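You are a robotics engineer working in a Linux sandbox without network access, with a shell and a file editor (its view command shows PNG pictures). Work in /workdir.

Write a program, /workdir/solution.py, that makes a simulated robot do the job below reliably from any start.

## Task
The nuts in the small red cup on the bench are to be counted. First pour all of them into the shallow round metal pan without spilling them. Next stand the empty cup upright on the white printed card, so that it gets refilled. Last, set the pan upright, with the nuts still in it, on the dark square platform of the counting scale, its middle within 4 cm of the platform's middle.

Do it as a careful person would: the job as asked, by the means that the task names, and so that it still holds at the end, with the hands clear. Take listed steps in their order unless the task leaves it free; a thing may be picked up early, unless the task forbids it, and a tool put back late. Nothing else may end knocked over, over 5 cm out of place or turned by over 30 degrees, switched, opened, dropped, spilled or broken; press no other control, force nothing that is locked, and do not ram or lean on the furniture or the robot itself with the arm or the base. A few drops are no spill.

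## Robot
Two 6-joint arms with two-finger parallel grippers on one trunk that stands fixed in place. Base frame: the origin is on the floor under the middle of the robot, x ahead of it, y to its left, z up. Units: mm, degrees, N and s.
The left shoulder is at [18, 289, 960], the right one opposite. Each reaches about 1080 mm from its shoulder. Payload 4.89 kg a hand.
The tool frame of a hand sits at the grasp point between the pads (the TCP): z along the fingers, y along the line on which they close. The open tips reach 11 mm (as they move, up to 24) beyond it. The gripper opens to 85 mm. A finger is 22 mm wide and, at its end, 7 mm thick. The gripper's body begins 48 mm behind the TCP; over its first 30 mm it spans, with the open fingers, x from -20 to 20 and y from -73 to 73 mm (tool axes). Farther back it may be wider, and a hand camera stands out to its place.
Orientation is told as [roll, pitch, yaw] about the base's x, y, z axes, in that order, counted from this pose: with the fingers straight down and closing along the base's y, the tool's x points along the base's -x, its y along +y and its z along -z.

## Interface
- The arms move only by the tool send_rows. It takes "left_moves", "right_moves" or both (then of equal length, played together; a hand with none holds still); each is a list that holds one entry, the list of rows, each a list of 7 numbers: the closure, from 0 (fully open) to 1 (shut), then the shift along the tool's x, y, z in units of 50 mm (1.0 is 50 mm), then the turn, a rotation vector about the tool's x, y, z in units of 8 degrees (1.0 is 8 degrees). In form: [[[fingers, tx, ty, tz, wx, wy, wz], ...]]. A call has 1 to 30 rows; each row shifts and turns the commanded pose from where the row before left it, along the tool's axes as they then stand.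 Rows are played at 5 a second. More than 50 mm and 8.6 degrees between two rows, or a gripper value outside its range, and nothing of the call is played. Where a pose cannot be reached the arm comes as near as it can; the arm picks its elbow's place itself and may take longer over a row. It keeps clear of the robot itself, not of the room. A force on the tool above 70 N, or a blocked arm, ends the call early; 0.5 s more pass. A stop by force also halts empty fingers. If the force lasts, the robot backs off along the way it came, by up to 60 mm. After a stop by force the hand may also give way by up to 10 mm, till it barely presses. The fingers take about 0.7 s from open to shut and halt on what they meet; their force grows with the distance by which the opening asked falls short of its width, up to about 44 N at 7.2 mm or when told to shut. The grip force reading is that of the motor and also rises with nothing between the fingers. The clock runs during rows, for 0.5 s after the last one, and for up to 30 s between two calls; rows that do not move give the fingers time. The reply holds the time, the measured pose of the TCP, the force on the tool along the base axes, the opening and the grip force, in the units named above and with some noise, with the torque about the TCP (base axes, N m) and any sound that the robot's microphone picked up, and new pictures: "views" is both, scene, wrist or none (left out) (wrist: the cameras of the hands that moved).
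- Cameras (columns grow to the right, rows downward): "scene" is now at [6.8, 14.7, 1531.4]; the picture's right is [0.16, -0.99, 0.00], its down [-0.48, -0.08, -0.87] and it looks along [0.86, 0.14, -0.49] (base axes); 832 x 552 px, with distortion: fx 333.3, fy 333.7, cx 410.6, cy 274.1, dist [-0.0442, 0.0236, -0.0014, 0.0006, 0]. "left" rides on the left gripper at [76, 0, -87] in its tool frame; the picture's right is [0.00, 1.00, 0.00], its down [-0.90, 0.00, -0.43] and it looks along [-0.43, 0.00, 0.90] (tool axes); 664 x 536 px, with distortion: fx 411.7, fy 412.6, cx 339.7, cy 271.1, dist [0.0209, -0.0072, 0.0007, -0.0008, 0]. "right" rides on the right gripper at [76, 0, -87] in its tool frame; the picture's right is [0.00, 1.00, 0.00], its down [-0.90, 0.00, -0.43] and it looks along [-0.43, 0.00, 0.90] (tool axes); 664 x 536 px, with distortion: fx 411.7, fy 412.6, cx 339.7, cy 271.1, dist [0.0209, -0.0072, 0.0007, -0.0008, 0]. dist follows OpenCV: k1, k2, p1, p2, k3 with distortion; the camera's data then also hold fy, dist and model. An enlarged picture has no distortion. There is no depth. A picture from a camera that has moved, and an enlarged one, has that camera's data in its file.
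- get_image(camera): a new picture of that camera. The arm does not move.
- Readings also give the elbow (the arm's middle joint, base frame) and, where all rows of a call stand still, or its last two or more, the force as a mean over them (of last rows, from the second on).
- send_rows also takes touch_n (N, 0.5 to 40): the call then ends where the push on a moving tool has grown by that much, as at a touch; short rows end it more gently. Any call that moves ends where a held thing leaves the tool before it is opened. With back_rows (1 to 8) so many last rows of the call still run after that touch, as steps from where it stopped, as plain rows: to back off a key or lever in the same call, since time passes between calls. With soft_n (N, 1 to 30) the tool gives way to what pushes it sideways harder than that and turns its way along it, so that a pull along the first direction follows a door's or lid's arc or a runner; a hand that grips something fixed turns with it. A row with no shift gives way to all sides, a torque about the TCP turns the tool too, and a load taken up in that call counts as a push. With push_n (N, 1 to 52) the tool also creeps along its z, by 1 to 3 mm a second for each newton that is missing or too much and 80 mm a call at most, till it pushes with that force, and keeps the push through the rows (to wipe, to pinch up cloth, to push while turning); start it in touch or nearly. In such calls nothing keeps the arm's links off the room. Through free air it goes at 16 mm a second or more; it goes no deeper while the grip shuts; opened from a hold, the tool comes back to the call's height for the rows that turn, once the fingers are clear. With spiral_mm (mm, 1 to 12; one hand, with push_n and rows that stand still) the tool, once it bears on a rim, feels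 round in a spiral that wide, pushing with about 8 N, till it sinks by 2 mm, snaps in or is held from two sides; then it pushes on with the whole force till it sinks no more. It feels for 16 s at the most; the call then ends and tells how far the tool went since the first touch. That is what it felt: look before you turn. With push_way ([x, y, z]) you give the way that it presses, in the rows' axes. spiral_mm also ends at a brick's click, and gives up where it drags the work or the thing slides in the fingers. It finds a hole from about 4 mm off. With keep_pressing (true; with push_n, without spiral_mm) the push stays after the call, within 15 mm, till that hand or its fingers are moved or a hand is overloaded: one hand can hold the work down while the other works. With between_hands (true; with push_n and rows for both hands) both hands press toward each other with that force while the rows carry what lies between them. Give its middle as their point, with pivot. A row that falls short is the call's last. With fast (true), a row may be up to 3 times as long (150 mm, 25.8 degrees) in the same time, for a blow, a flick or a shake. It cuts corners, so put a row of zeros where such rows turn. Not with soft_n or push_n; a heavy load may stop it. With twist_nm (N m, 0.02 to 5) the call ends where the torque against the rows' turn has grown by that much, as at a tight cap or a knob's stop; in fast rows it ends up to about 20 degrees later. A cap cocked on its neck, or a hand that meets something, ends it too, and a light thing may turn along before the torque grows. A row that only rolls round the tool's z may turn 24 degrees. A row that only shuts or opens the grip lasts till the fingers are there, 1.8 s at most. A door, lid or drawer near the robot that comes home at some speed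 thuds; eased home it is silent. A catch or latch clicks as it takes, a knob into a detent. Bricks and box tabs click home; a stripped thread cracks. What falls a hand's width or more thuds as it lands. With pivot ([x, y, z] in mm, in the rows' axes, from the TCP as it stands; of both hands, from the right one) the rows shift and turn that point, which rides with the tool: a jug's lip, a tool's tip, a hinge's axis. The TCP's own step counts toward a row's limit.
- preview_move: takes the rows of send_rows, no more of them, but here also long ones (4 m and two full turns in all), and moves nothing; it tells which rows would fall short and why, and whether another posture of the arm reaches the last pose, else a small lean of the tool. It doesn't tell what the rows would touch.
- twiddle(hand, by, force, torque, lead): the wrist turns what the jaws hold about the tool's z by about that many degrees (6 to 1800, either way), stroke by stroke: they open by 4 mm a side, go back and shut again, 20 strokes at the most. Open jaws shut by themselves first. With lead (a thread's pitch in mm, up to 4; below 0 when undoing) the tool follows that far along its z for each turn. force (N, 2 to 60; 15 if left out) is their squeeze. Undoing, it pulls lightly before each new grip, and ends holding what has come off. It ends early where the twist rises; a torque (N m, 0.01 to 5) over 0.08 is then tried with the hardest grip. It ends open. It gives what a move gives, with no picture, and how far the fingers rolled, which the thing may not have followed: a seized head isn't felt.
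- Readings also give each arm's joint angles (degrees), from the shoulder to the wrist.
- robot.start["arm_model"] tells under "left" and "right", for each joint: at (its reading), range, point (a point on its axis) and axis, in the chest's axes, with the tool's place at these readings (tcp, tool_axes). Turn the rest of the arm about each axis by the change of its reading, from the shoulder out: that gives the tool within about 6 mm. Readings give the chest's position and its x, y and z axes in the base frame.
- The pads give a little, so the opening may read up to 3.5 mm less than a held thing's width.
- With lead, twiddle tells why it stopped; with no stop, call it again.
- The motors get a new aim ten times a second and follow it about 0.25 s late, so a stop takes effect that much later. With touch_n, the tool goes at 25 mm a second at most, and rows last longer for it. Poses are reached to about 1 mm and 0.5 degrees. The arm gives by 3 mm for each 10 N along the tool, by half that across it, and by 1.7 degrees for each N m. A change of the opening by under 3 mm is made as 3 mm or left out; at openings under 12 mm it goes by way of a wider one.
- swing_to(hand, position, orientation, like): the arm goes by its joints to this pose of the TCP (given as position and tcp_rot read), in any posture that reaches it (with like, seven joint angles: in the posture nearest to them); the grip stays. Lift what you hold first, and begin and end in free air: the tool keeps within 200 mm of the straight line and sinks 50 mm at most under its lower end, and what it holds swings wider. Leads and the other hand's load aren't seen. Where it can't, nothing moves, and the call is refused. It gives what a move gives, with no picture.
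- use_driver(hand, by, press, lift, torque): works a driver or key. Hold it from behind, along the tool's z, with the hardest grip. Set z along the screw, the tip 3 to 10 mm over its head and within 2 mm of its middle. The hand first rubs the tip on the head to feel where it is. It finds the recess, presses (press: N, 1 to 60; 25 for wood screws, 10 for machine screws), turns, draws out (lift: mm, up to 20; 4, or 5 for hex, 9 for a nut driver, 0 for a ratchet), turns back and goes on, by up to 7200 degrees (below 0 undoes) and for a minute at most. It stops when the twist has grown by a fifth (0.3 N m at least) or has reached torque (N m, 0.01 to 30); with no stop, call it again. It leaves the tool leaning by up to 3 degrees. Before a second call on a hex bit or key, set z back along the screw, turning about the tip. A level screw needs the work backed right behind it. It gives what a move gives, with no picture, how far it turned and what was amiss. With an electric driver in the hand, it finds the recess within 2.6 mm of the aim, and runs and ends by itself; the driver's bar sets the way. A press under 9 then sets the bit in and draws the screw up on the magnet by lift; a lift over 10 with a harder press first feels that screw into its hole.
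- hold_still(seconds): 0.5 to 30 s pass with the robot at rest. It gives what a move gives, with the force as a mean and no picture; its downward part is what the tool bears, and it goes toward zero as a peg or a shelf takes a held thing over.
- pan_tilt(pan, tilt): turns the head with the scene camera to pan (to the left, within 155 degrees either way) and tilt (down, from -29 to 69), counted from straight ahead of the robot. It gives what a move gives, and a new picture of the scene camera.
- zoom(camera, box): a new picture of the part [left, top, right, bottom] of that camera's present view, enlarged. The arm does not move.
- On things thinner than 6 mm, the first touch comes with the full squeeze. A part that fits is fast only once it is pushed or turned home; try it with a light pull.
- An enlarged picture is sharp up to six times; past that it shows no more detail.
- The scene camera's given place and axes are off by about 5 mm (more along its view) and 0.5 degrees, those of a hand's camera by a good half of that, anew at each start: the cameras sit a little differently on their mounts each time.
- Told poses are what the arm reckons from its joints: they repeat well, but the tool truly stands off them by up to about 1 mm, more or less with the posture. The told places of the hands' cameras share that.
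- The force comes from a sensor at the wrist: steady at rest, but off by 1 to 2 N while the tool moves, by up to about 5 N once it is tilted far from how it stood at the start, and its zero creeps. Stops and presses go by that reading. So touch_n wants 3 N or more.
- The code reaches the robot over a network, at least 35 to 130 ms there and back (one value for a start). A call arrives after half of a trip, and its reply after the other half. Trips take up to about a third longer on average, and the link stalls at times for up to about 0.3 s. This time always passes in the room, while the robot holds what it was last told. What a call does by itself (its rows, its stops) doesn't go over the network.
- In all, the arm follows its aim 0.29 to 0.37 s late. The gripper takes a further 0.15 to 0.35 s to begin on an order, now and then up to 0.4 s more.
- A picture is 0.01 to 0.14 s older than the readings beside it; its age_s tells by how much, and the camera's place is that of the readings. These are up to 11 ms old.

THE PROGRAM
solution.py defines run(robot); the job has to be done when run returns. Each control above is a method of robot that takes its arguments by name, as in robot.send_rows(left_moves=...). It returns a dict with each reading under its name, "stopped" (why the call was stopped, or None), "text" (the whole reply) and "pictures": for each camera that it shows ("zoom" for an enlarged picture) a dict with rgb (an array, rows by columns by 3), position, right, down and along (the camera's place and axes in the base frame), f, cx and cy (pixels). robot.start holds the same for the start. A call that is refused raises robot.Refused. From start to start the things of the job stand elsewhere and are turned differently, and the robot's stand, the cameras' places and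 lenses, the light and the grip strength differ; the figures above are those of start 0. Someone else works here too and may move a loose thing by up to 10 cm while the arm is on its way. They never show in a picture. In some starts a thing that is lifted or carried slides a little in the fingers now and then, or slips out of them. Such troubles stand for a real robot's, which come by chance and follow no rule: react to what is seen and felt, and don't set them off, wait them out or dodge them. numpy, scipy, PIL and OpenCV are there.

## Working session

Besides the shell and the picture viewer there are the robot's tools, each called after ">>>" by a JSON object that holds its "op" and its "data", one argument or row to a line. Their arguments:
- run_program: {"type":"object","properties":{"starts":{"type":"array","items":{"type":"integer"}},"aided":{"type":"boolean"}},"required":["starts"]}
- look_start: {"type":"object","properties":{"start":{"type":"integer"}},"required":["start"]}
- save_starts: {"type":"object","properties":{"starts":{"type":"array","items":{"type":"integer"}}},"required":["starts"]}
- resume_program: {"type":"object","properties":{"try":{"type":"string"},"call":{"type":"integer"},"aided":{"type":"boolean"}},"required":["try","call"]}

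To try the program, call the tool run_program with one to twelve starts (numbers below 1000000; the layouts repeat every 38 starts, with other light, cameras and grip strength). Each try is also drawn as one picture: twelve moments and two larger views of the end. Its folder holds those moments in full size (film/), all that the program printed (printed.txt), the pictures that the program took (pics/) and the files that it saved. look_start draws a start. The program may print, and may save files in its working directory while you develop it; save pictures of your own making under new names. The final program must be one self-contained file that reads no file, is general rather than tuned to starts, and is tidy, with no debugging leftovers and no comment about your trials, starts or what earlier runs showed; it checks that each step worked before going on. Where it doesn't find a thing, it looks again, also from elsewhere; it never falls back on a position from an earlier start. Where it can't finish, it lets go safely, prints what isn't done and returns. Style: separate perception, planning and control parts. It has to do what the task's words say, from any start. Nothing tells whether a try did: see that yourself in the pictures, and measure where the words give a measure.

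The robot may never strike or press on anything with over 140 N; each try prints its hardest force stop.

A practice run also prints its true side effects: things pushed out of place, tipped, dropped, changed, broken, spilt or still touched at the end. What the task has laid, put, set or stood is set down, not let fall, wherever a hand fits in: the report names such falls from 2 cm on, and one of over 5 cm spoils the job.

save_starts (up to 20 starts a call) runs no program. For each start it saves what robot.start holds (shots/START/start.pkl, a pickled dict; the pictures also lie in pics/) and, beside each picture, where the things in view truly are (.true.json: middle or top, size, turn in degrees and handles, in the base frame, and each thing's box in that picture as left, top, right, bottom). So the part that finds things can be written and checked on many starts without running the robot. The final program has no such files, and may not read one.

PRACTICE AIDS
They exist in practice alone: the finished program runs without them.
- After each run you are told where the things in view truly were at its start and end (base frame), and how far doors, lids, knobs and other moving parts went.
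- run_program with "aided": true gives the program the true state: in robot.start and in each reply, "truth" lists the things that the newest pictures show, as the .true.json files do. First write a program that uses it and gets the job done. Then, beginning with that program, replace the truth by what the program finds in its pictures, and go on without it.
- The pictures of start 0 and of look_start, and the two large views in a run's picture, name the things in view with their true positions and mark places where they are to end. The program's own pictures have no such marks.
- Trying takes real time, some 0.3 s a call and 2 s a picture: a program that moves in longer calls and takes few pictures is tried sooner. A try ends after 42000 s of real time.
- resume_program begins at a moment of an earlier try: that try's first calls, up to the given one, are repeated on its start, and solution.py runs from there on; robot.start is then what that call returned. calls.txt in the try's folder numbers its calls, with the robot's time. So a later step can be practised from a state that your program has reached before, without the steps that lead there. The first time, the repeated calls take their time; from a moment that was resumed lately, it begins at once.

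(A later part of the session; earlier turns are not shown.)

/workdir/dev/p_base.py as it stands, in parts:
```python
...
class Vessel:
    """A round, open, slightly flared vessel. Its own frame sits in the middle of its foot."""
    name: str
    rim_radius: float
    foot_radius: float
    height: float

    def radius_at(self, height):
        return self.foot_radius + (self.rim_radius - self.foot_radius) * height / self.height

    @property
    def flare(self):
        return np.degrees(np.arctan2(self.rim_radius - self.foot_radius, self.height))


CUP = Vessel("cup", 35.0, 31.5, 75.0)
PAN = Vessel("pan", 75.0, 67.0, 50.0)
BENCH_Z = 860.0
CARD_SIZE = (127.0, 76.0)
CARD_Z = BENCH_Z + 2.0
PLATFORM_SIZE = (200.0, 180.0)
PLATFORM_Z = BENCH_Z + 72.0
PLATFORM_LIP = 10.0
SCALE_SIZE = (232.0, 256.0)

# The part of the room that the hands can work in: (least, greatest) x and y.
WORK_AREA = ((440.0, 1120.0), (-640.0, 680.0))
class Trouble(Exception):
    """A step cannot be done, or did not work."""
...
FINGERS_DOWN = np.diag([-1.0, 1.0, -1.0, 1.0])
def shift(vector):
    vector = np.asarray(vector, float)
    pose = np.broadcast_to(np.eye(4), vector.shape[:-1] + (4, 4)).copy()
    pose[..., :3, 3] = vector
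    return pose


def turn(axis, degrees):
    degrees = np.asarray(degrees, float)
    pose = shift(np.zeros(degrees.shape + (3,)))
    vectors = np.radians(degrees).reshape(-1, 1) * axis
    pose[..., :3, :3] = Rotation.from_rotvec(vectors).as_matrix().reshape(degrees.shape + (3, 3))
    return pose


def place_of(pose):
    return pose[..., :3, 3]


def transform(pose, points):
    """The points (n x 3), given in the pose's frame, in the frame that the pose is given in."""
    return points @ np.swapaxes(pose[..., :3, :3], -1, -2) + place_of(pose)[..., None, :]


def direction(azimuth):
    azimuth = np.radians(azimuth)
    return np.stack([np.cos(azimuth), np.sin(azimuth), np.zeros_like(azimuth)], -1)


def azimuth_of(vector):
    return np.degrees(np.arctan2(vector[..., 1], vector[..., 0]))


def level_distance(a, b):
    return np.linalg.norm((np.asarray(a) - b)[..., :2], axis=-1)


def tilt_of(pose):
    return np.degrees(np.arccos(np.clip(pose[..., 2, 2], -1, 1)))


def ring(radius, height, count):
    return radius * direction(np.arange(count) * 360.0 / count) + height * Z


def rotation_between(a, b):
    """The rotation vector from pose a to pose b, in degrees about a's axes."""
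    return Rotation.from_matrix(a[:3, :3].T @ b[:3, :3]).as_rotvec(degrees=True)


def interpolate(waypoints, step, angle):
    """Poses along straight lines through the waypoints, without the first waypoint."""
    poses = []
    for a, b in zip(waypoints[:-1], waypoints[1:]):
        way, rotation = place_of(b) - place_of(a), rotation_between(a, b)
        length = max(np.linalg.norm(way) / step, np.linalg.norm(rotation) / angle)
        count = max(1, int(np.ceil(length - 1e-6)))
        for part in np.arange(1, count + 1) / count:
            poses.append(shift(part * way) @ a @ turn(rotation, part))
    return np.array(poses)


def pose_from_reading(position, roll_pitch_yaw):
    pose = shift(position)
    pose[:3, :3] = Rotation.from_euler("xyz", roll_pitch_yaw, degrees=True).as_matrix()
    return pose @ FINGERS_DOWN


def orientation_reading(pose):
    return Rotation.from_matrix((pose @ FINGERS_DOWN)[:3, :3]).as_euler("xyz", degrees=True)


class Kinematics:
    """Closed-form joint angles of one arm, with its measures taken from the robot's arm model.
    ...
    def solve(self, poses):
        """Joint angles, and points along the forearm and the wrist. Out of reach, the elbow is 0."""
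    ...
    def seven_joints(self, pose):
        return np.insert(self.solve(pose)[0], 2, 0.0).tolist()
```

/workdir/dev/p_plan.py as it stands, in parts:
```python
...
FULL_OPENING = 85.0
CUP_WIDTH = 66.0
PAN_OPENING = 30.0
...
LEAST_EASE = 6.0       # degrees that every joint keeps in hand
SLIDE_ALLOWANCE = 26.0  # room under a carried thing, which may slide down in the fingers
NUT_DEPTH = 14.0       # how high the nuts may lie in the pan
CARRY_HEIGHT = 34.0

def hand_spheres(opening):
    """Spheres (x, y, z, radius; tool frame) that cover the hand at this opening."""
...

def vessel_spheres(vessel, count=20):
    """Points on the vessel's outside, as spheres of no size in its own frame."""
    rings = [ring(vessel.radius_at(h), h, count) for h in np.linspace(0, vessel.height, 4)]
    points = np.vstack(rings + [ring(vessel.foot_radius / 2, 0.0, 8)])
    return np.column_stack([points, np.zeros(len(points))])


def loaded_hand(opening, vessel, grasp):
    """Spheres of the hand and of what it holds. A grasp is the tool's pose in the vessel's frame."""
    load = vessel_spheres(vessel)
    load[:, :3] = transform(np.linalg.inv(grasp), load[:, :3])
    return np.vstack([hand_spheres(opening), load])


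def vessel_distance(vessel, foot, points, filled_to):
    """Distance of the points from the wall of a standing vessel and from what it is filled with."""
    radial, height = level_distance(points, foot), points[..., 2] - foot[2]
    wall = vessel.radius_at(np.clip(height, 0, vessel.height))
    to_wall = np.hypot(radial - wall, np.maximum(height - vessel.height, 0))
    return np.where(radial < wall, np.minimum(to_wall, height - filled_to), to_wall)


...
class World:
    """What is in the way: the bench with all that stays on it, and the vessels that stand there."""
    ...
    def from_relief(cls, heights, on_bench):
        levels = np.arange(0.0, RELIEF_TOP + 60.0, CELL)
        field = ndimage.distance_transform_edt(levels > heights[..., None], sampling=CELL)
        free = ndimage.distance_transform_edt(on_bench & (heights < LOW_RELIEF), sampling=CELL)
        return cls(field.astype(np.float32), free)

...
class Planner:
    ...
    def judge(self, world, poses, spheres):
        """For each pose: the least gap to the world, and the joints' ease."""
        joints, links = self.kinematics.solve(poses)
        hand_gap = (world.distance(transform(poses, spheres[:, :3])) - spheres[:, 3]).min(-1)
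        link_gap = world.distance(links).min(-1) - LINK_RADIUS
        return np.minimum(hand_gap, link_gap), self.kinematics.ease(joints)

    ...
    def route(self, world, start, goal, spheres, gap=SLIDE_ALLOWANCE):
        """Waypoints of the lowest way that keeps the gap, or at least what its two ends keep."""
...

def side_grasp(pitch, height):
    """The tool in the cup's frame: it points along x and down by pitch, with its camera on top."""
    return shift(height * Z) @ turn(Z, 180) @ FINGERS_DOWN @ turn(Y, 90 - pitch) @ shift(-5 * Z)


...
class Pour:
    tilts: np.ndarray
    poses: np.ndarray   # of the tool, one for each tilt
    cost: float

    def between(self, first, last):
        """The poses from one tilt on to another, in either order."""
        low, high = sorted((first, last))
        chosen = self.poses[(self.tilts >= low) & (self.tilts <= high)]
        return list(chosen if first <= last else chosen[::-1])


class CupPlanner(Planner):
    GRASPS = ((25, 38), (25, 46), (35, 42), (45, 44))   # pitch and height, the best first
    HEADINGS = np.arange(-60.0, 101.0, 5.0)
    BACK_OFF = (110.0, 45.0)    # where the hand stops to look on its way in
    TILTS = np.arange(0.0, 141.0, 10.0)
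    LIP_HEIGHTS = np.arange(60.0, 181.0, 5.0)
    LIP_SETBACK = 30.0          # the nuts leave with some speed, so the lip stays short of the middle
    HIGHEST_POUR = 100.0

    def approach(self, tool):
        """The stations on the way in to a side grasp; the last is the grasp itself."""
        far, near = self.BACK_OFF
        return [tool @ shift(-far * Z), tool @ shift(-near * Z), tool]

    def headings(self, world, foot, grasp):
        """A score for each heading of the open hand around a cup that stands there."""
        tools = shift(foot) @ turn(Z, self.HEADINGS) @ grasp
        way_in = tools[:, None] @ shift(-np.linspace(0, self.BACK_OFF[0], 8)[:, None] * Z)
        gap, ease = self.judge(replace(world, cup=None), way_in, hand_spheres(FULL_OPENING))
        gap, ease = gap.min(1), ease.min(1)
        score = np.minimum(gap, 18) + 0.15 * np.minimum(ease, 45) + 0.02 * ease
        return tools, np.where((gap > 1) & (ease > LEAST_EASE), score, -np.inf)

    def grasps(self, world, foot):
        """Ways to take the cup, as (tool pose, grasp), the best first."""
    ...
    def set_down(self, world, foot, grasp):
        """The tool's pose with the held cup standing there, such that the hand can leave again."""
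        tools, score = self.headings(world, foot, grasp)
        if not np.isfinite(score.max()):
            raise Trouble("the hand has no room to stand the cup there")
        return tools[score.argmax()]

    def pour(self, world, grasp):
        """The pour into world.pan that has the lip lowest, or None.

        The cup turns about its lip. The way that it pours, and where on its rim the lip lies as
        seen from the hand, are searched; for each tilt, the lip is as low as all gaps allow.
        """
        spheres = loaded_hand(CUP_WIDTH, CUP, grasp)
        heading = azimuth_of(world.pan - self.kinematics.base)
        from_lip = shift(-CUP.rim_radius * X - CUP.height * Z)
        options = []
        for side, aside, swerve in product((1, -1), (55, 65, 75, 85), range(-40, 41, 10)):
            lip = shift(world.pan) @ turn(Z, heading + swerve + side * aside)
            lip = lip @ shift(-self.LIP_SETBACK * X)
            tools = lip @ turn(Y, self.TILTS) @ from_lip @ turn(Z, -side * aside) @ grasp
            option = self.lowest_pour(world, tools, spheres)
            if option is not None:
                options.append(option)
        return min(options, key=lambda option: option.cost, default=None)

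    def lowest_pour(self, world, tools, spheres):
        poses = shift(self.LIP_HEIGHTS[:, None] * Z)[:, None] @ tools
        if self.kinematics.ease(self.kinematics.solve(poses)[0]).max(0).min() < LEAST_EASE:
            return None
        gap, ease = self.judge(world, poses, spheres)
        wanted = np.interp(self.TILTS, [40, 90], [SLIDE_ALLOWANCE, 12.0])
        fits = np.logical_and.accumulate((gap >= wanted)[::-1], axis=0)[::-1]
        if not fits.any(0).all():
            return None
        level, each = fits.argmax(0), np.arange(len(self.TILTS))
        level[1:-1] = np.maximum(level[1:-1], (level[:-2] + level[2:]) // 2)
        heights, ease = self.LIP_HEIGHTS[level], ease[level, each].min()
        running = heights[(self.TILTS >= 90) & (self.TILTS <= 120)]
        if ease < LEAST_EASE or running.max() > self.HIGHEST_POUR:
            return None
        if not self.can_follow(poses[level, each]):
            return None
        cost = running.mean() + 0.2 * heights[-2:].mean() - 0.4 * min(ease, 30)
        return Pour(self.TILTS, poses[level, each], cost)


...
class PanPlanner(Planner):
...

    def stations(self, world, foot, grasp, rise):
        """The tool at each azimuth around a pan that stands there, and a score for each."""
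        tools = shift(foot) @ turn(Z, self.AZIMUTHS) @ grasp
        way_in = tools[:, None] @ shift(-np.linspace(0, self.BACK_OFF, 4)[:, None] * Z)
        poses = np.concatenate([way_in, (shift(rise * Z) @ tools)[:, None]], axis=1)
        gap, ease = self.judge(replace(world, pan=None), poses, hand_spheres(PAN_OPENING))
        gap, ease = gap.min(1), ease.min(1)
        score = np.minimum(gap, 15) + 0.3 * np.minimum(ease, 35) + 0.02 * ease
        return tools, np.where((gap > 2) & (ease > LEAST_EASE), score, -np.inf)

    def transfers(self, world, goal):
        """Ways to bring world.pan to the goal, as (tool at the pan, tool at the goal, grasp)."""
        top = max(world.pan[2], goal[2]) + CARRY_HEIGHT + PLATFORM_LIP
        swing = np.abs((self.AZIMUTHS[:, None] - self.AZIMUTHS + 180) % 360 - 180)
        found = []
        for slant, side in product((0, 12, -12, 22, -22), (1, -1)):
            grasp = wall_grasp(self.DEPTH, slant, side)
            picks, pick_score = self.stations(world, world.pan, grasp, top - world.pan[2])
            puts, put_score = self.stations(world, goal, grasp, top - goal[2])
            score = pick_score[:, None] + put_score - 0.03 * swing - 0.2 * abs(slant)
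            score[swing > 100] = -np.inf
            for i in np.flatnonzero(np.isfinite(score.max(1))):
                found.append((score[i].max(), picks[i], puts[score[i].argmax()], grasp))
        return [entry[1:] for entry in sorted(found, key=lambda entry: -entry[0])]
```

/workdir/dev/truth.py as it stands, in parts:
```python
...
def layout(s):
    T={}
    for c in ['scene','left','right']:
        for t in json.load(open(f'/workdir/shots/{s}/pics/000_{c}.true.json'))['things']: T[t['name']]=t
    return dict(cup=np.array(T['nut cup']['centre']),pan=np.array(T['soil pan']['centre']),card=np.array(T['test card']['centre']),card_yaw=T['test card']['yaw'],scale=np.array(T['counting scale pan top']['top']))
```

```bash
cd /workdir; cat > dev/p_see.py <<'E'


# =================================================================================================
# Perception
# =================================================================================================

CELL = 5.0
GRID = np.stack(np.meshgrid(np.arange(*WORK_AREA[0], CELL), np.arange(*WORK_AREA[1], CELL),
                            indexing="ij"), -1)
RELIEF_TOP = 200.0
LOW_RELIEF = 10.0


class View:
    """A picture with its camera."""

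    def __init__(self, picture):
        self.rgb = np.asarray(picture["rgb"], np.float32)
        self.position = np.asarray(picture["position"], float)
        self.axes = np.array([picture["right"], picture["down"], picture["along"]], float)
        self.focal = np.array([picture["f"], picture.get("fy", picture["f"])], float)
        self.centre = np.array([picture["cx"], picture["cy"]], float)
        self.distortion = np.asarray(picture.get("dist", np.zeros(5)), float)
        self.size = np.array(self.rgb.shape[1::-1])

    def project(self, points):
        local = (points - self.position) @ self.axes.T
        depth = np.maximum(local[..., 2], 1e-3)
        x, y = np.clip(local[..., 0] / depth, -2, 2), np.clip(local[..., 1] / depth, -2, 2)
        k1, k2, p1, p2, k3 = self.distortion
        r2 = x * x + y * y
        gain = np.maximum(1 + r2 * (k1 + r2 * (k2 + r2 * k3)), 0.7)
        bent = np.stack([x * gain + 2 * p1 * x * y + p2 * (r2 + 2 * x * x),
                         y * gain + p1 * (r2 + 2 * y * y) + 2 * p2 * x * y], -1)
        return bent * self.focal + self.centre

    def shows(self, pixels, border=2):
        return np.all((pixels >= border) & (pixels < self.size - border), axis=-1)

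    def pixels_per_mm(self, point):
        return self.focal[0] / max((point - self.position) @ self.axes[2], 1.0)

    def outline_mask(self, points, grow=0.0):
        """The pixels within the convex outline of the points, grown by so many mm."""
        mask = np.zeros(self.rgb.shape[:2], np.uint8)
        hull = cv2.convexHull(np.round(self.project(points)).astype(np.int32))
        cv2.fillConvexPoly(mask, hull, 1)
        if grow:
            width = max(1, round(2 * grow * self.pixels_per_mm(points.mean(0))))
            cv2.polylines(mask, [hull], True, 1, min(width, 200))
        return mask.astype(bool)


def sample(image, pixels):
    pixels = np.asarray(pixels, np.float32)
    return cv2.remap(image, pixels[..., 0], pixels[..., 1], cv2.INTER_LINEAR,
                     borderMode=cv2.BORDER_REPLICATE)


def blur(image, sigma):
    return cv2.GaussianBlur(image, (0, 0), sigma)


def redness(rgb):
    return (rgb[..., 0] - rgb[..., 1:].max(-1)) / (rgb[..., 0] + 12.0)


class TopView:
    """A view, redrawn as the level plane at height z looks from straight above."""

    def __init__(self, view, z, step, near=None, reach=None):
        area = WORK_AREA if near is None else [(v - reach, v + reach) for v in near[:2]]
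        xs, ys = (np.arange(low, high, step) for low, high in area)
        self.points = np.stack(np.meshgrid(xs, ys, [z], indexing="ij"), -1)[:, :, 0]
        self.step = step
        pixels = view.project(self.points)
        self.seen = view.shows(pixels, border=4)
        spread = 0.4 * step * view.pixels_per_mm(self.points[self.seen].mean(0)
                                                 if self.seen.any() else self.points[0, 0])
        self.rgb = sample(blur(view.rgb, max(spread, 0.6)), pixels)

    def edges(self, image, faint):
        """The gradient of the image's logarithm as x + iy, with all clear edges of length 1."""
        smooth = blur(np.log(image + 15.0), 1.0)
        gradient = np.gradient(smooth, axis=0) + 1j * np.gradient(smooth, axis=1)
        return gradient / np.hypot(np.abs(gradient), faint) * self.seen

    def correlate(self, field, outline, weights):
        """At each cell, the mean of field times weight over the outline laid around that cell."""
        cells = outline[:, :2] / self.step
        half = int(np.abs(cells).max()) + 2
        kernel = np.zeros((2 * half + 1, 2 * half + 1), complex)
        corner = np.floor(cells).astype(int)
        for offset in product((0, 1), repeat=2):
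            share = np.prod(1 - np.abs(corner + offset - cells), axis=1)
            np.add.at(kernel, tuple((corner + offset + half).T), share * weights / len(weights))
        parts = [cv2.filter2D(np.float32(part(field)), -1, np.float32(part(kernel)),
                              borderType=cv2.BORDER_CONSTANT) for part in (np.real, np.imag)]
        return parts[0] + parts[1]

    def peak(self, score):
        """The place of the best score, finer than a cell, and that score."""
        inner = score[1:-1, 1:-1]
        i, j = np.add(np.unravel_index(inner.argmax(), inner.shape), 1)
        point = self.points[i, j].copy()
        for axis, (before, here, after) in enumerate((score[i - 1:i + 2, j], score[i, j - 1:j + 2])):
            bend = min(before - 2 * here + after, -1e-6)
            point[axis] += self.step * np.clip((before - after) / (2 * bend), -0.5, 0.5)
        return point, float(score[i, j])


def rim_score(top, radius):
    """How much of a circle of that radius shows around each cell: 1 for all of it."""
    edges = top.edges(top.rgb.mean(-1), faint=0.015)
    circle = ring(radius, 0.0, 180)
    normals = (circle[:, 0] + 1j * circle[:, 1]) / radius
    return top.correlate(edges**2, circle, normals**2)


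def find_pan(view, near=None, floor=BENCH_Z):
    """The middle of the pan's foot, found by the circle of its rim; or None."""
    top = TopView(view, floor + PAN.height, 1.5, near, 220.0)
    score = np.max([rim_score(top, PAN.rim_radius + change) for change in (-2.0, -0.5, 1.0)], axis=0)
    point, best = top.peak(score)
    LOG.append(('pan', best))
    return point - PAN.height * Z if best > 0.4 else None


def find_rectangle(top, edges, size):
    """The rectangle of that size with the most edges rising inward: middle, yaw and score."""
    outline, inward = [], []
    for normal, (across, along) in ((X, size), (-X, size), (Y, size[::-1]), (-Y, size[::-1])):
        steps = np.arange(-along / 2 + 3, along / 2 - 2, top.step)[:, None]
        outline.append(normal * across / 2 + steps * np.cross(Z, normal))
        inward.append(np.full(len(steps), -normal[0] - 1j * normal[1]))
    outline, inward = np.vstack(outline), np.concatenate(inward)

    def best_at(yaw):
        score = top.correlate(edges, transform(turn(Z, yaw), outline),
                              inward * np.exp(1j * np.radians(yaw)))
        point, best = top.peak(score * top.allowed)
        return point, yaw, best

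    rough = max(map(best_at, np.arange(0.0, 180.0, 4.0)), key=lambda found: found[2])
    return max(map(best_at, rough[1] + np.arange(-2.0, 2.1)), key=lambda found: found[2])


def bench_colour(view):
    """The commonest colour on the plane of the bench, around the middle of the work area."""
    middle = np.array([np.mean(WORK_AREA[0]), np.mean(WORK_AREA[1])])
    top = TopView(view, BENCH_Z, 5.0, middle, 330.0)
    colours = top.rgb[top.seen & (top.rgb.mean(-1) > 60)]
    if len(colours) == 0:
        return np.full(3, 128.0)
    hues = hue_of(colours)
    bluish = hues[:, 0] > np.percentile(hues[:, 0], 60)
    return np.median(colours[bluish], axis=0)


def hue_of(rgb):
    """Blue and green against red, whatever the brightness."""
    logs = np.log(rgb + 8.0)
    return logs[..., :0:-1] - logs[..., :1]


def find_card(view, near=None):
    """The card's pose, found as a white rectangle on the bench; or None."""
    top = TopView(view, CARD_Z, 2.0, near, 220.0)
    bench = bench_colour(view)
    white = (top.rgb[..., 0] > 1.2 * bench[0]) & (top.rgb[..., 2] > 0.95 * bench[2])
    top.allowed = cv2.blur(np.float32(white), (26, 26)) > 0.4
    point, yaw, best = find_rectangle(top, top.edges(top.rgb[..., ::2].mean(-1), 0.02), CARD_SIZE)
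    LOG.append(('card', best))
    return shift(point) @ turn(Z, yaw) if best > 0.45 else None


def find_platform(view, near=None):
    """The pose of the scale's platform, found as a dark rectangle; or None."""
    top = TopView(view, PLATFORM_Z + PLATFORM_LIP / 2, 3.0, near, 250.0)
    brightness = top.rgb.mean(-1)
    dark = (brightness < 0.8 * bench_colour(view).mean()) & (redness(top.rgb) < 0.3)
    top.allowed = cv2.blur(np.float32(dark & top.seen), (44, 44)) > 0.8
    point, yaw, best = find_rectangle(top, -top.edges(brightness, 0.03), PLATFORM_SIZE)
    LOG.append(('platform', best))
    return shift(point - PLATFORM_LIP / 2 * Z) @ turn(Z, yaw) if best > 0.4 else None


def cup_outline(view, pose):
    """Points on the cup's outline in the view, in its own frame, with a point outside of each.

    They lie on the far part of the rim and on the upper part of the wall's two sides.
    """
    camera = transform(np.linalg.inv(pose), view.position[None])[0]
    grazing = np.degrees(np.arccos(min(CUP.radius_at(camera[2]) / np.hypot(*camera[:2]), 1.0)))
    azimuths = list(azimuth_of(camera) + np.linspace(grazing + 4, 356 - grazing, 50))
    heights = [CUP.height - 0.6] * len(azimuths)
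    if grazing > 20:
        for side, height in product((1, -1), np.linspace(CUP.height - 30, CUP.height - 4, 6)):
            azimuths.append(azimuth_of(camera) + side * grazing)
            heights.append(height)
    outward, heights = direction(np.array(azimuths)), np.array(heights)[:, None]
    points = outward * CUP.radius_at(heights) + heights * Z
    along = np.where(heights > CUP.height - 1, np.cross(Z, outward), Z)
    return points, along, outward


def fit_cup(view, pose_for, guess, spread, reaches):
    """Fits the cup's outline to the edge of its red. Returns the pose and the share that fits."""
    red = blur(np.clip(redness(blur(view.rgb, 0.8)), 0.1, 0.55), 0.8)
    values, spread = np.array(guess, float), np.array(spread, float)
    for reach in reaches:
        pose = pose_for(values)
        points, along, outward = cup_outline(view, pose)
        pixels = view.project(transform(pose, points))
        tangents = view.project(transform(pose, points + along)) - pixels
        normals = tangents[:, ::-1] * [1, -1] / np.linalg.norm(tangents, axis=1, keepdims=True)
        outside = view.project(transform(pose, points + outward)) - pixels
        normals *= np.sign(np.sum(normals * outside, axis=1, keepdims=True))
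        scale = view.pixels_per_mm(transform(pose, points).mean(0))
        offsets = np.arange(-reach * scale - 2, reach * scale + 2.1, 0.5)
        profiles = sample(red, pixels[:, None] + offsets[:, None] * normals[:, None])
        drops = profiles[:, :-4] - profiles[:, 4:]
        found = (drops.max(1) > 0.04) & view.shows(pixels)
        if found.sum() < 12:
            return pose, 0.0
        edges = pixels + offsets[2:-2][drops.argmax(1), None] * normals

        def misses(trial):
            gaps = np.sum((view.project(transform(pose_for(trial), points)) - edges) * normals, 1)
            return np.concatenate([gaps[found], (trial - guess) / spread])

        fit = least_squares(misses, values, loss="cauchy", f_scale=max(1.0, 0.15 * reach * scale))
        values = fit.x
    fitting = np.abs(fit.fun[:found.sum()]) < max(1.2, 0.7 * scale)
    return pose_for(values), fitting.sum() / len(points)


def find_cup(view, near=None, floor=BENCH_Z):
    """The middle of the foot of the cup, standing upright; or None."""
    top = TopView(view, floor + CUP.height, 2.0, near, 180.0)
    red = np.clip((redness(top.rgb) - 0.2) / 0.2, 0, 1) * top.seen
    inside, outside = (top.correlate(red, ring(CUP.rim_radius + change, 0.0, 90), np.ones(90))
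                       for change in (-3.0, 6.0))
    point, best = top.peak(np.where(inside > 0.6, inside - outside, 0.0))
    if best < 0.3:
        LOG.append(('cup', best))
        return None
    foot = point - CUP.height * Z
    pose, share = fit_cup(view, lambda xy: shift([*xy, floor]), foot[:2], (50, 50), (8, 4, 2))
    LOG.append(('cup', best, share))
    return place_of(pose) if share > 0.5 else None
E
cat > dev/tsee.py <<'E'
import pickle,time,sys
LOG=[]
for f in('p_base','p_see'): exec(open(f'/workdir/dev/{f}.py').read())
sys.path.insert(0,'/workdir/dev'); from truth import layout
for s in map(int,sys.argv[1:]):
    st=pickle.load(open(f'/workdir/shots/{s}/start.pkl','rb')); L=layout(s); out=f'{s:2d}'; t=time.time()
    for c in('scene','left','right'):
        v=View(st['pictures'][c]); out+=' |'
        for k,f in(('cup',find_cup),('pan',find_pan),('card',find_card),('scale',find_platform)):
            r=f(v); sc='/'.join(f'{100*x:.0f}' for x in LOG[-1][1:])
            if r is None: out+=f' --({sc})'; continue
            p=r if r.ndim==1 else place_of(r)
            out+=f' {level_distance(p,L[k]):.0f}({sc})'
    print(out,f'{time.time()-t:.0f}s')
E
python3 dev/tsee.py $(seq 0 39)
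```

```text
 0 | 13(72/100) 10(59) 13(97) 10(73) | --(43/32) 7(85) 347(63) 15(67) | 5(74/90) 293(54) 5(91) 33(47) 5s
 1 | 18(74/97) 22(84) 19(97) 21(69) | 6(74/100) 4(88) 400(67) 11(59) | 5(83/95) --(40) 3(98) 99(56) 5s
 2 | 3(75/84) 3(87) 1(97) 10(68) | 2(78/90) 5(89) --(43) 18(56) | 1(80/95) 37(52) 3(99) 11(58) 5s
 3 | 36(71/92) 35(88) 30(97) 50(72) | --(0) 7(90) 403(47) 414(52) | 1(76/95) 47(50) 428(66) 30(45) 5s
 4 | 20(73/95) 20(82) 19(97) 30(66) | --(61/31) 2(90) 5(93) 108(47) | 3(78/87) 269(44) 4(98) 244(51) 5s
 5 | 20(67/84) 9(84) 16(96) 22(69) | --(72/45) 1(91) --(42) 21(58) | 9(77/65) 338(42) 9(98) 36(52) 5s
 6 | 11(73/87) 12(87) 12(97) 14(70) | 2(61/65) 1(90) --(38) 23(52) | 4(44/53) --(38) 4(99) 22(41) 5s
 7 | 22(67/100) 21(85) 17(97) 32(70) | --(52/34) 4(86) 446(65) 38(60) | 9(75/81) 331(42) 4(93) 104(50) 5s
 8 | 10(70/97) 9(68) 6(96) 6(77) | 3(46/53) 2(86) 369(71) 450(45) | --(52/34) 544(41) 7(98) 99(52) 5s
 9 | 1(69/82) 4(80) 2(97) 12(69) | --(54/18) 8(85) 467(75) 438(48) | 3(81/95) --(40) 3(97) 45(56) 5s
10 | 1(73/95) 0(85) 4(98) 10(72) | 6(79/85) 2(87) 235(50) 26(49) | 5(62/63) 6(52) 3(98) 14(57) 5s
11 | 9(71/97) 7(80) 14(96) 3(73) | --(0) 3(91) --(37) 96(55) | 5(76/89) 7(64) 5(98) 27(66) 5s
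12 | 7(71/94) 7(80) 4(97) 3(75) | 8(75/81) 8(84) 360(53) 30(58) | --(35/15) --(38) 2(98) 13(58) 5s
13 | 12(69/90) 7(78) 13(97) 8(77) | 4(77/84) 4(86) 372(50) 15(62) | 7(77/77) 44(60) 8(98) 28(62) 5s
14 | 2(70/100) 4(76) 7(97) 11(69) | 3(76/85) 2(88) --(42) 99(46) | 6(77/85) 276(46) 422(66) 35(45) 5s
15 | 10(68/82) 9(77) 15(96) 11(70) | --(43/27) 3(86) 37(63) 21(64) | 5(78/95) 58(50) 4(98) 30(48) 5s
16 | 18(71/92) 20(83) 21(98) 32(68) | --(49/29) 7(86) 7(81) 13(60) | 8(75/95) 52(44) 11(98) 38(46) 5s
17 | 7(72/97) 8(75) 6(96) 11(70) | --(46/26) 4(69) 394(69) 4(52) | 4(74/77) 458(42) 2(98) 32(45) 5s
18 | 19(68/94) 22(72) 20(95) 27(69) | 6(59/58) 1(86) 356(62) 28(61) | 6(75/85) 493(41) 4(98) 12(53) 5s
19 | 10(72/94) 10(87) 7(97) 6(68) | --(58/31) 3(89) 9(79) 111(45) | 2(75/95) 194(48) 1(97) 471(43) 5s
20 | 12(68/92) 6(79) 6(97) 6(74) | --(47/27) 5(79) 4(68) 16(64) | 6(53/58) --(38) 3(98) 14(61) 5s
21 | 8(73/95) 10(84) 6(97) 28(69) | --(44/44) 3(86) 251(47) 89(50) | --(0) --(37) 4(75) 243(45) 5s
22 | 6(72/89) 13(80) 9(97) 12(68) | --(48/27) 4(86) 408(73) 25(47) | 7(56/55) --(37) 5(98) 95(52) 5s
23 | 19(72/98) 17(78) 5(97) 21(69) | 0(78/94) 1(84) 332(46) 21(56) | 7(54/61) 44(50) 4(96) 11(58) 5s
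24 | 14(70/89) 15(87) 10(97) 24(63) | 2(65/68) 1(90) 325(57) 9(49) | 1(62/65) 7(47) 2(98) 24(68) 5s
25 | 14(74/95) 7(79) 19(97) 17(68) | --(0) 4(87) 257(48) 31(51) | 3(76/84) 729(51) 409(60) 16(69) 5s
26 | 20(71/97) 21(86) 23(97) 31(68) | --(47/27) 5(88) 9(56) 14(56) | 2(74/74) 3(65) 2(98) 15(69) 6s
27 | 7(75/97) 10(74) 3(97) 7(70) | 3(78/94) 7(86) 384(67) 22(61) | 4(77/94) --(39) 4(88) 28(61) 6s
28 | 10(70/90) 7(81) 5(98) 18(70) | 6(70/71) 7(87) 424(69) 28(44) | 5(76/94) 4(56) 3(64) 213(49) 6s
29 | 20(72/95) 16(73) 18(97) 33(67) | --(48/15) 7(86) 404(72) 419(45) | 4(75/95) --(39) 0(98) 122(45) 6s
30 | 11(72/95) 8(77) 13(97) 17(67) | 6(54/55) 6(88) 376(66) 7(59) | 1(79/90) 257(44) 1(99) 56(57) 5s
31 | 28(58/74) 30(81) 28(97) 37(68) | 6(73/82) 5(66) 132(55) 29(43) | 8(74/65) 7(63) 5(98) 248(50) 5s
32 | 18(67/73) 14(82) 13(97) 22(68) | --(0) 6(85) 384(69) 440(42) | --(44/35) 536(41) 1(98) 18(69) 5s
33 | 15(65/77) 14(79) 7(97) 17(69) | 13(72/74) 4(89) --(38) 11(54) | 2(72/94) 311(45) 1(98) 49(48) 6s
34 | 17(69/94) 18(76) 11(97) 23(70) | 4(77/68) 3(87) 385(60) 19(50) | 6(75/87) 46(42) 3(98) 6(74) 6s
35 | 5(74/90) 7(85) 3(98) 12(69) | 4(78/92) 7(92) 499(48) 29(58) | 5(83/97) 582(44) 4(78) 22(61) 5s
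36 | 4(69/90) 5(71) 1(96) 430(66) | 3(71/61) 9(89) 7(72) 27(57) | 1(81/95) 367(44) 2(98) 31(64) 5s
37 | 8(73/98) 14(85) 11(96) 23(65) | --(0) 5(87) 380(64) 4(66) | 3(79/95) 46(46) 40(63) 16(58) 5s
38 | 18(69/100) 14(72) 7(97) 13(69) | --(35/45) 2(89) 350(62) 6(64) | --(43/44) 765(41) 5(97) 32(44) 5s
39 | 8(74/90) 12(85) 8(97) 9(68) | 10(64/60) 5(88) 393(51) 14(55) | 3(80/94) 350(46) 3(99) 16(69) 6s
```

```bash
cd /workdir; cat > dev/t2.py <<'E'
import pickle,time,sys
LOG=[]
for f in('p_base','p_see'): exec(open(f'/workdir/dev/{f}.py').read())
sys.path.insert(0,'/workdir/dev'); from truth import layout
T=[]
def tile(p,s):
    L=layout(s); v=View(p); top=TopView(v,941,1.0,L['scale'],170)
    im=np.ascontiguousarray(top.rgb[::-1,::-1,::-1].astype(np.uint8))
    for x in(-90,90):
        for y in(-100,100): cv2.drawMarker(im,(169-y,169-x),(0,255,0),0,10,1)
    T.append(im)
for s,c in[(0,'scene'),(2,'scene'),(10,'scene'),(36,'scene'),(0,'left'),(34,'right'),(25,'right'),(24,'right'),(30,'left')]:
    tile(pickle.load(open(f'shots/{s}/start.pkl','rb'))['pictures'][c],s)
tile(pickle.load(open('runs/003_start0/x_pre.pkl','rb')),0)
cv2.imwrite('dev/m.png',np.vstack([np.hstack(T[:5]),np.hstack(T[5:])]))
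E
python3 dev/t2.py
```

```text
(no output)
```

View /workdir/dev/m.png

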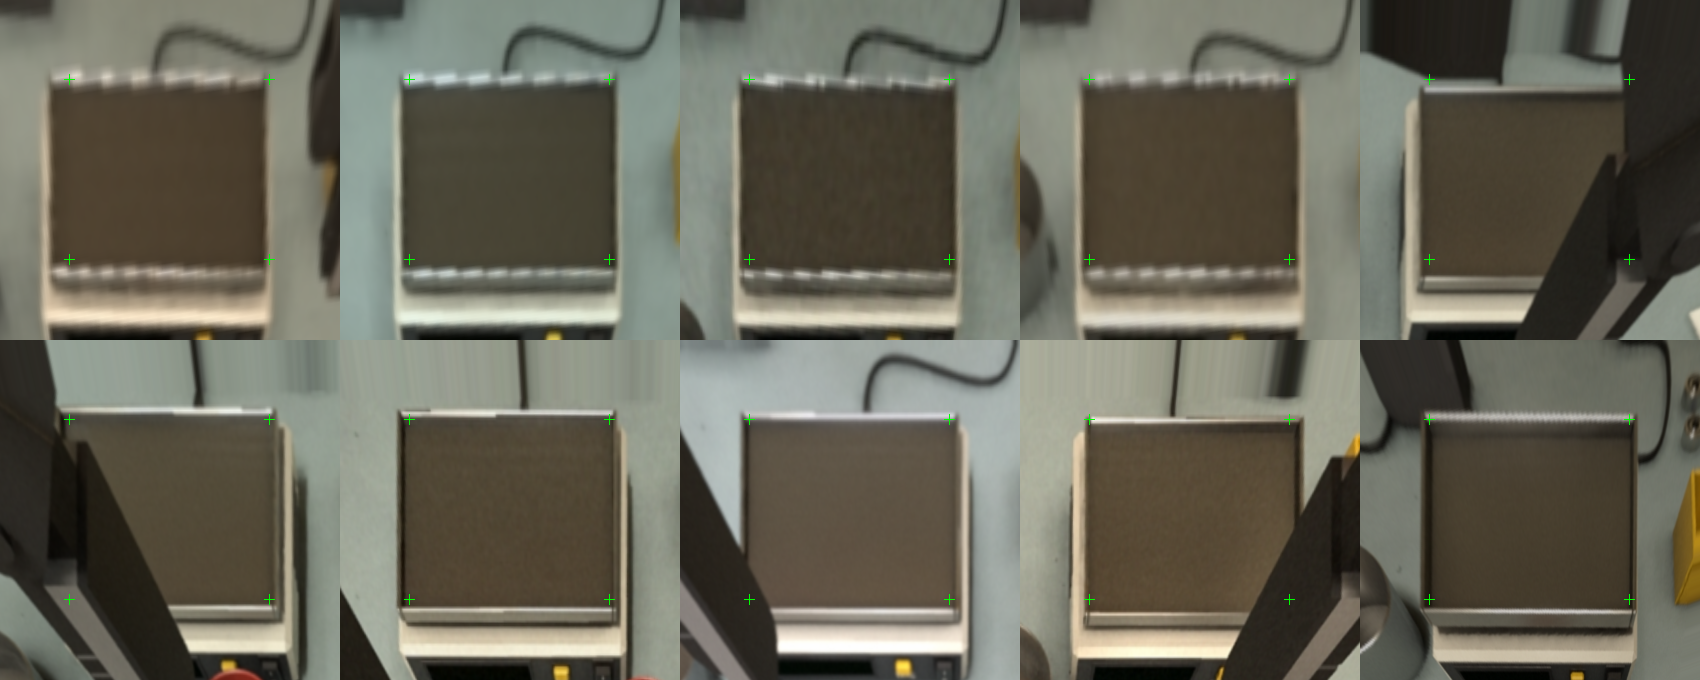

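```bash
cd /workdir; python3 - <<'E'
import re
s=open('dev/p_base.py').read()
s=s.replace("PLATFORM_SIZE = (200.0, 180.0)","PLATFORM_SIZE = (212.0, 191.0)").replace("PLATFORM_LIP = 10.0","PLATFORM_LIP = 9.0").replace("SCALE_SIZE = (232.0, 256.0)","SCALE_SIZE = (232.0, 256.0)\nSCALE_HEIGHT = 62.0")
s=s.replace('''def interpolate(''','''def box_corners(size, height):
    return np.array(list(product((-size[0] / 2, size[0] / 2), (-size[1] / 2, size[1] / 2),
                                 (0.0, height))))


def interpolate(''')
s=s.replace('''    @property
    def flare(self):''','''    def surface(self):
        """Points on the wall and under the foot."""
        walls = [ring(self.radius_at(h), h, 24) for h in np.linspace(0, self.height, 4)]
        return np.vstack(walls + [ring(self.foot_radius / 2, 0.0, 8)])

    @property
    def flare(self):''')
open('dev/p_base.py','w').write(s)

s=open('dev/p_see.py').read()
a=s.index('def find_pan('); b=s.index('def cup_outline(')
s=s[:a]+'''def believable(point, score, near, sure, likely):
    """A clear match counts anywhere; a partly hidden one only where the thing is expected."""
    expected = near is not None and level_distance(point, near) < 15.0
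    LOG.append((sure, score))
    return score >= (likely if expected else sure)


def find_pan(view, near=None, floor=BENCH_Z):
    """The middle of the pan's foot, found by the circle of its rim; or None."""
    top = TopView(view, floor + PAN.height, 1.5, near, 220.0)
    score = np.max([rim_score(top, PAN.rim_radius + change) for change in (-2.0, -0.5, 1.0)], axis=0)
    point, best = top.peak(score)
    return point - PAN.height * Z if believable(point, best, near, 0.62, 0.35) else None


def find_rectangle(top, edges, allowed, size):
    """The rectangle of that size with the most edges rising inward: middle, yaw and score."""
    outline, inward = [], []
    for normal, (across, along) in ((X, size), (-X, size), (Y, size[::-1]), (-Y, size[::-1])):
        steps = np.arange(-along / 2 + 3, along / 2 - 2, top.step)[:, None]
        outline.append(normal * across / 2 + steps * np.cross(Z, normal))
        inward.append(np.full(len(steps), -normal[0] - 1j * normal[1]))
    outline, inward = np.vstack(outline), np.concatenate(inward)

    def best_at(yaw):
        score = top.correlate(edges, transform(turn(Z, yaw), outline),
                              inward * np.exp(1j * np.radians(yaw)))
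        point, best = top.peak(score * allowed)
        return point, yaw, best

    rough = max(map(best_at, np.arange(0.0, 180.0, 4.0)), key=lambda found: found[2])
    return max(map(best_at, rough[1] + np.arange(-2.0, 2.1)), key=lambda found: found[2])


def hue_of(rgb):
    """Blue and green against red, whatever the brightness."""
    logs = np.log(rgb + 8.0)
    return logs[..., :0:-1] - logs[..., :1]


def bench_colour(view):
    """The bench is the bluest of the large, light surfaces in the middle of the work area."""
    top = TopView(view, BENCH_Z, 5.0, np.mean(WORK_AREA, axis=1), 330.0)
    colours = top.rgb[top.seen & (top.rgb.mean(-1) > 60)]
    if len(colours) < 2:
        return np.full(3, 128.0)
    blueness = hue_of(colours)[:, 0]
    return np.median(colours[blueness >= np.percentile(blueness, 50)], axis=0)


def find_card(view, near=None):
    """The card's pose, found as a white rectangle on the bench; or None."""
    top = TopView(view, CARD_Z, 2.0, near, 220.0)
    white = top.rgb[..., 0] > 1.15 * bench_colour(view)[0]
    white &= redness(top.rgb) < 0.2
    allowed = cv2.blur(np.float32(white & top.seen), (55, 55)) > 0.08
    edges = top.edges(top.rgb[..., ::2].mean(-1), faint=0.02)
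    point, yaw, best = find_rectangle(top, edges, allowed, CARD_SIZE)
    return shift(point) @ turn(Z, yaw) if believable(point, best, near, 0.8, 0.4) else None


def find_platform(view, near=None):
    """The pose of the scale's platform, found as a dark rectangle inside its lip; or None."""
    top = TopView(view, PLATFORM_Z + PLATFORM_LIP, 3.0, near, 250.0)
    brightness = top.rgb.mean(-1)
    dark = (brightness < 0.85 * bench_colour(view).mean()) & (redness(top.rgb) < 0.35)
    allowed = cv2.blur(np.float32(dark & top.seen), (50, 50)) > 0.7
    point, yaw, best = find_rectangle(top, -top.edges(brightness, 0.03), allowed, PLATFORM_SIZE)
    if not believable(point, best, near, 0.7, 0.45):
        return None
    return shift(point - PLATFORM_LIP * Z) @ turn(Z, yaw)


'''+s[b:]
s+='''

def held_cup(view, tool, grasp):
    """The grasp as the hand's own camera shows it, or None if the cup is not in the hand.

    Between the pads the cup can slide along its axis and along the fingers, and turn about the
    line on which they close.
    """
    def pose_for(values):
        along_axis, forward, sideways, pitch = values
        moved = turn(Y, pitch) @ np.linalg.inv(grasp) @ shift([forward, sideways, along_axis])
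        return tool @ moved

    red = blur(np.clip(redness(view.rgb), 0.1, 0.55), 2.0)

    def contrast(values):
        pose = pose_for(values)
        points, _, outward = cup_outline(view, pose)
        inside, outside = (view.project(transform(pose, points + side * outward)[None])
                           for side in (-3.0, 3.0))
        return np.mean((sample(red, inside) - sample(red, outside)) * view.shows(outside))

    guesses = product(np.arange(-36.0, 31.0, 3.0), np.arange(-12.0, 19.0, 3.0), [0.0], [0.0])
    pose, share = fit_cup(view, pose_for, max(guesses, key=contrast), (30, 20, 5, 3), (5, 3, 1.5))
    LOG.append(('held', share))
    return np.linalg.inv(pose) @ tool if share > 0.5 else None


def nuts_in_cup(view, cup):
    """Whether anything that is not red shows through the mouth of the cup at that pose."""
    mouth = view.outline_mask(transform(cup, ring(CUP.rim_radius - 4.5, CUP.height, 40)))
    rgb = blur(view.rgb, 2.0)
    grey = mouth & (rgb[..., 1:].min(-1) > 0.62 * rgb[..., 0]) & (rgb.mean(-1) > 14)
    grey = cv2.morphologyEx(np.uint8(grey), cv2.MORPH_OPEN, np.ones((7, 7), np.uint8))
    LOG.append(('nuts', int(grey.sum())))
    return grey.sum() > 120


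def held_pan(view, tool, grasp):
    """The grasp as the hand's own camera shows it, or None if the pan is not in the hand.

    The circles of the rim and of the floor are laid over the picture's edges for all the ways in
    which the wall can sit between the pads.
    """
    circles = np.vstack([ring(PAN.rim_radius - 0.7, PAN.height, 60),
                         ring(PAN.foot_radius - 1.2, 2.0, 40)])
    ahead = transform(turn(Z, 1.0), circles)
    weights = np.where(circles[:, 2] > 10, 1.0, 0.7)
    grey = np.log(view.rgb.mean(-1) + 15.0)

    def poses_for(values):
        slide, yaw, roll, sag, across = values.T
        moved = shift(slide[:, None] * Z + across[:, None] * Y)
        return tool @ moved @ turn(Z, yaw) @ turn(Y, roll) @ turn(X, sag) @ np.linalg.inv(grasp)

    def scores(values, sigma):
        gradient = np.gradient(blur(grey, 1.2), axis=1) + 1j * np.gradient(blur(grey, 1.2), axis=0)
        edges = (gradient / np.hypot(np.abs(gradient), 0.015))**2
        field = blur(np.float32(np.dstack([edges.real, edges.imag])), sigma)
        poses = poses_for(values)
        pixels = view.project(transform(poses, circles))
        tangents = (view.project(transform(poses, ahead)) - pixels) @ [1, 1j]
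        normals = -(tangents / np.maximum(np.abs(tangents), 1e-9))**2
        found = sample(field, pixels)
        agreement = found[..., 0] * normals.real + found[..., 1] * normals.imag
        return np.average(agreement * view.shows(pixels), axis=1, weights=weights)

    steps, spread = np.array([2.0, 3.0, 3.0, 2.5, 1.5]), np.array([60.0, 40.0, 25.0, 15.0, 8.0])
    values = np.array(list(product(range(-10, 17), range(-5, 6), range(-5, 6), (-1, 0, 1), [0])))
    values = values * steps
    nudges = np.array(list(product((-1, 0, 1), repeat=5)))
    for sigma, part in ((5.0, 0.6), (3.5, 0.5), (2.5, 0.35), (1.5, 0.25), (1.0, 0.15), (1.0, 0.1)):
        score = scores(values, sigma) * (1 - 0.5 * np.sum((values / spread)**2, axis=1))
        leaders = values[np.argsort(-score)[:25]]
        values = (leaders[:, None] + part * steps * nudges).reshape(-1, 5)
    LOG.append(('heldpan', score.max(), leaders[0].round(1).tolist()))
    return np.linalg.inv(poses_for(leaders[:1])[0]) @ tool if score.max() > 0.15 else None


def bare_bench(view):
    """The pixels that have the bench's colour, in light or in shade."""
    rgb, bench = blur(view.rgb, 1.5), bench_colour(view)
    off_hue = hue_of(rgb) - hue_of(bench)
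    brightness = rgb.mean(-1) / bench.mean()
    bare = (np.abs(off_hue).max(-1) < 0.085) & (brightness > 0.45) & (brightness < 1.45)
    return cv2.morphologyEx(np.uint8(bare), cv2.MORPH_OPEN, np.ones((5, 5), np.uint8)) > 0


def bench_relief(views, known, platform):
    """How high the things that stay on the bench may reach, and which cells lie on the bench.

    A cell is taken where some view shows a strange thing on it and none shows bare bench. What
    stands there ends below the first line of sight over it that meets bare bench. The first view
    has to show the whole work area; known holds, for each view, the outlines that are not strange.
    """
    levels = np.arange(0.0, RELIEF_TOP, CELL)
    columns = np.concatenate([np.broadcast_to(GRID[:, :, None], GRID.shape[:2] + (len(levels), 2)),
                              np.broadcast_to(BENCH_Z + levels[:, None],
                                              GRID.shape[:2] + (len(levels), 1))], axis=-1)
    heights = np.full(GRID.shape[:2], RELIEF_TOP)
    strange = np.zeros(GRID.shape[:2], bool)
    on_bench = None
    for view, outlines in zip(views, known):
        explained = np.any([view.outline_mask(points, grow=12.0) for points in outlines], axis=0)
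        kinds = np.where(explained, 1, np.where(bare_bench(view), 2, 3))
        pixels = view.project(columns)
        column, row = np.moveaxis(np.clip(np.round(pixels), 0, view.size - 1).astype(int), -1, 0)
        kinds = np.where(view.shows(pixels), kinds[row, column], 0)
        bare = kinds == 2
        heights = np.minimum(heights, np.where(bare.any(-1), levels[bare.argmax(-1)], RELIEF_TOP))
        strange |= kinds[..., 0] == 3
        if on_bench is None:
            on_bench = bench_top(bare[..., 0], np.isin(kinds[..., 0], (1, 2)))
    heights = np.where(strange & on_bench, heights, 0.0)
    heights = ndimage.grey_opening(heights, size=4)

    local = np.abs(transform(np.linalg.inv(platform), columns[:, :, 0])[..., :2])
    for size, height in ((SCALE_SIZE, SCALE_HEIGHT),
                         (PLATFORM_SIZE, PLATFORM_Z + PLATFORM_LIP - BENCH_Z),
                         (np.subtract(PLATFORM_SIZE, 14), PLATFORM_Z - BENCH_Z)):
        heights[np.all(local <= np.divide(size, 2), axis=-1)] = height
    return heights, on_bench


def bench_top(bare, passable):
    """The cells within the outline of the largest stretch of bare bench."""
    labels, count = ndimage.label(ndimage.binary_opening(passable, iterations=2))
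    if count == 0 or not bare.any():
        raise Trouble("the bench is not in sight")
    largest = 1 + np.argmax(ndimage.sum(bare, labels, np.arange(1, count + 1)))
    cells = np.argwhere((labels == largest) & bare)[:, ::-1].astype(np.int32)
    mask = cv2.fillConvexPoly(np.zeros(bare.shape, np.uint8), cv2.convexHull(cells), 1)
    return ndimage.binary_erosion(mask, iterations=2, border_value=1)
'''
open('dev/p_see.py','w').write(s)

s=open('dev/p_plan.py').read()
a=s.index('def vessel_spheres('); b=s.index('def vessel_distance(')
s=s[:a]+'''def loaded_hand(opening, vessel, grasp):
    """Spheres of the hand and of what it holds. A grasp is the tool's pose in the vessel's frame."""
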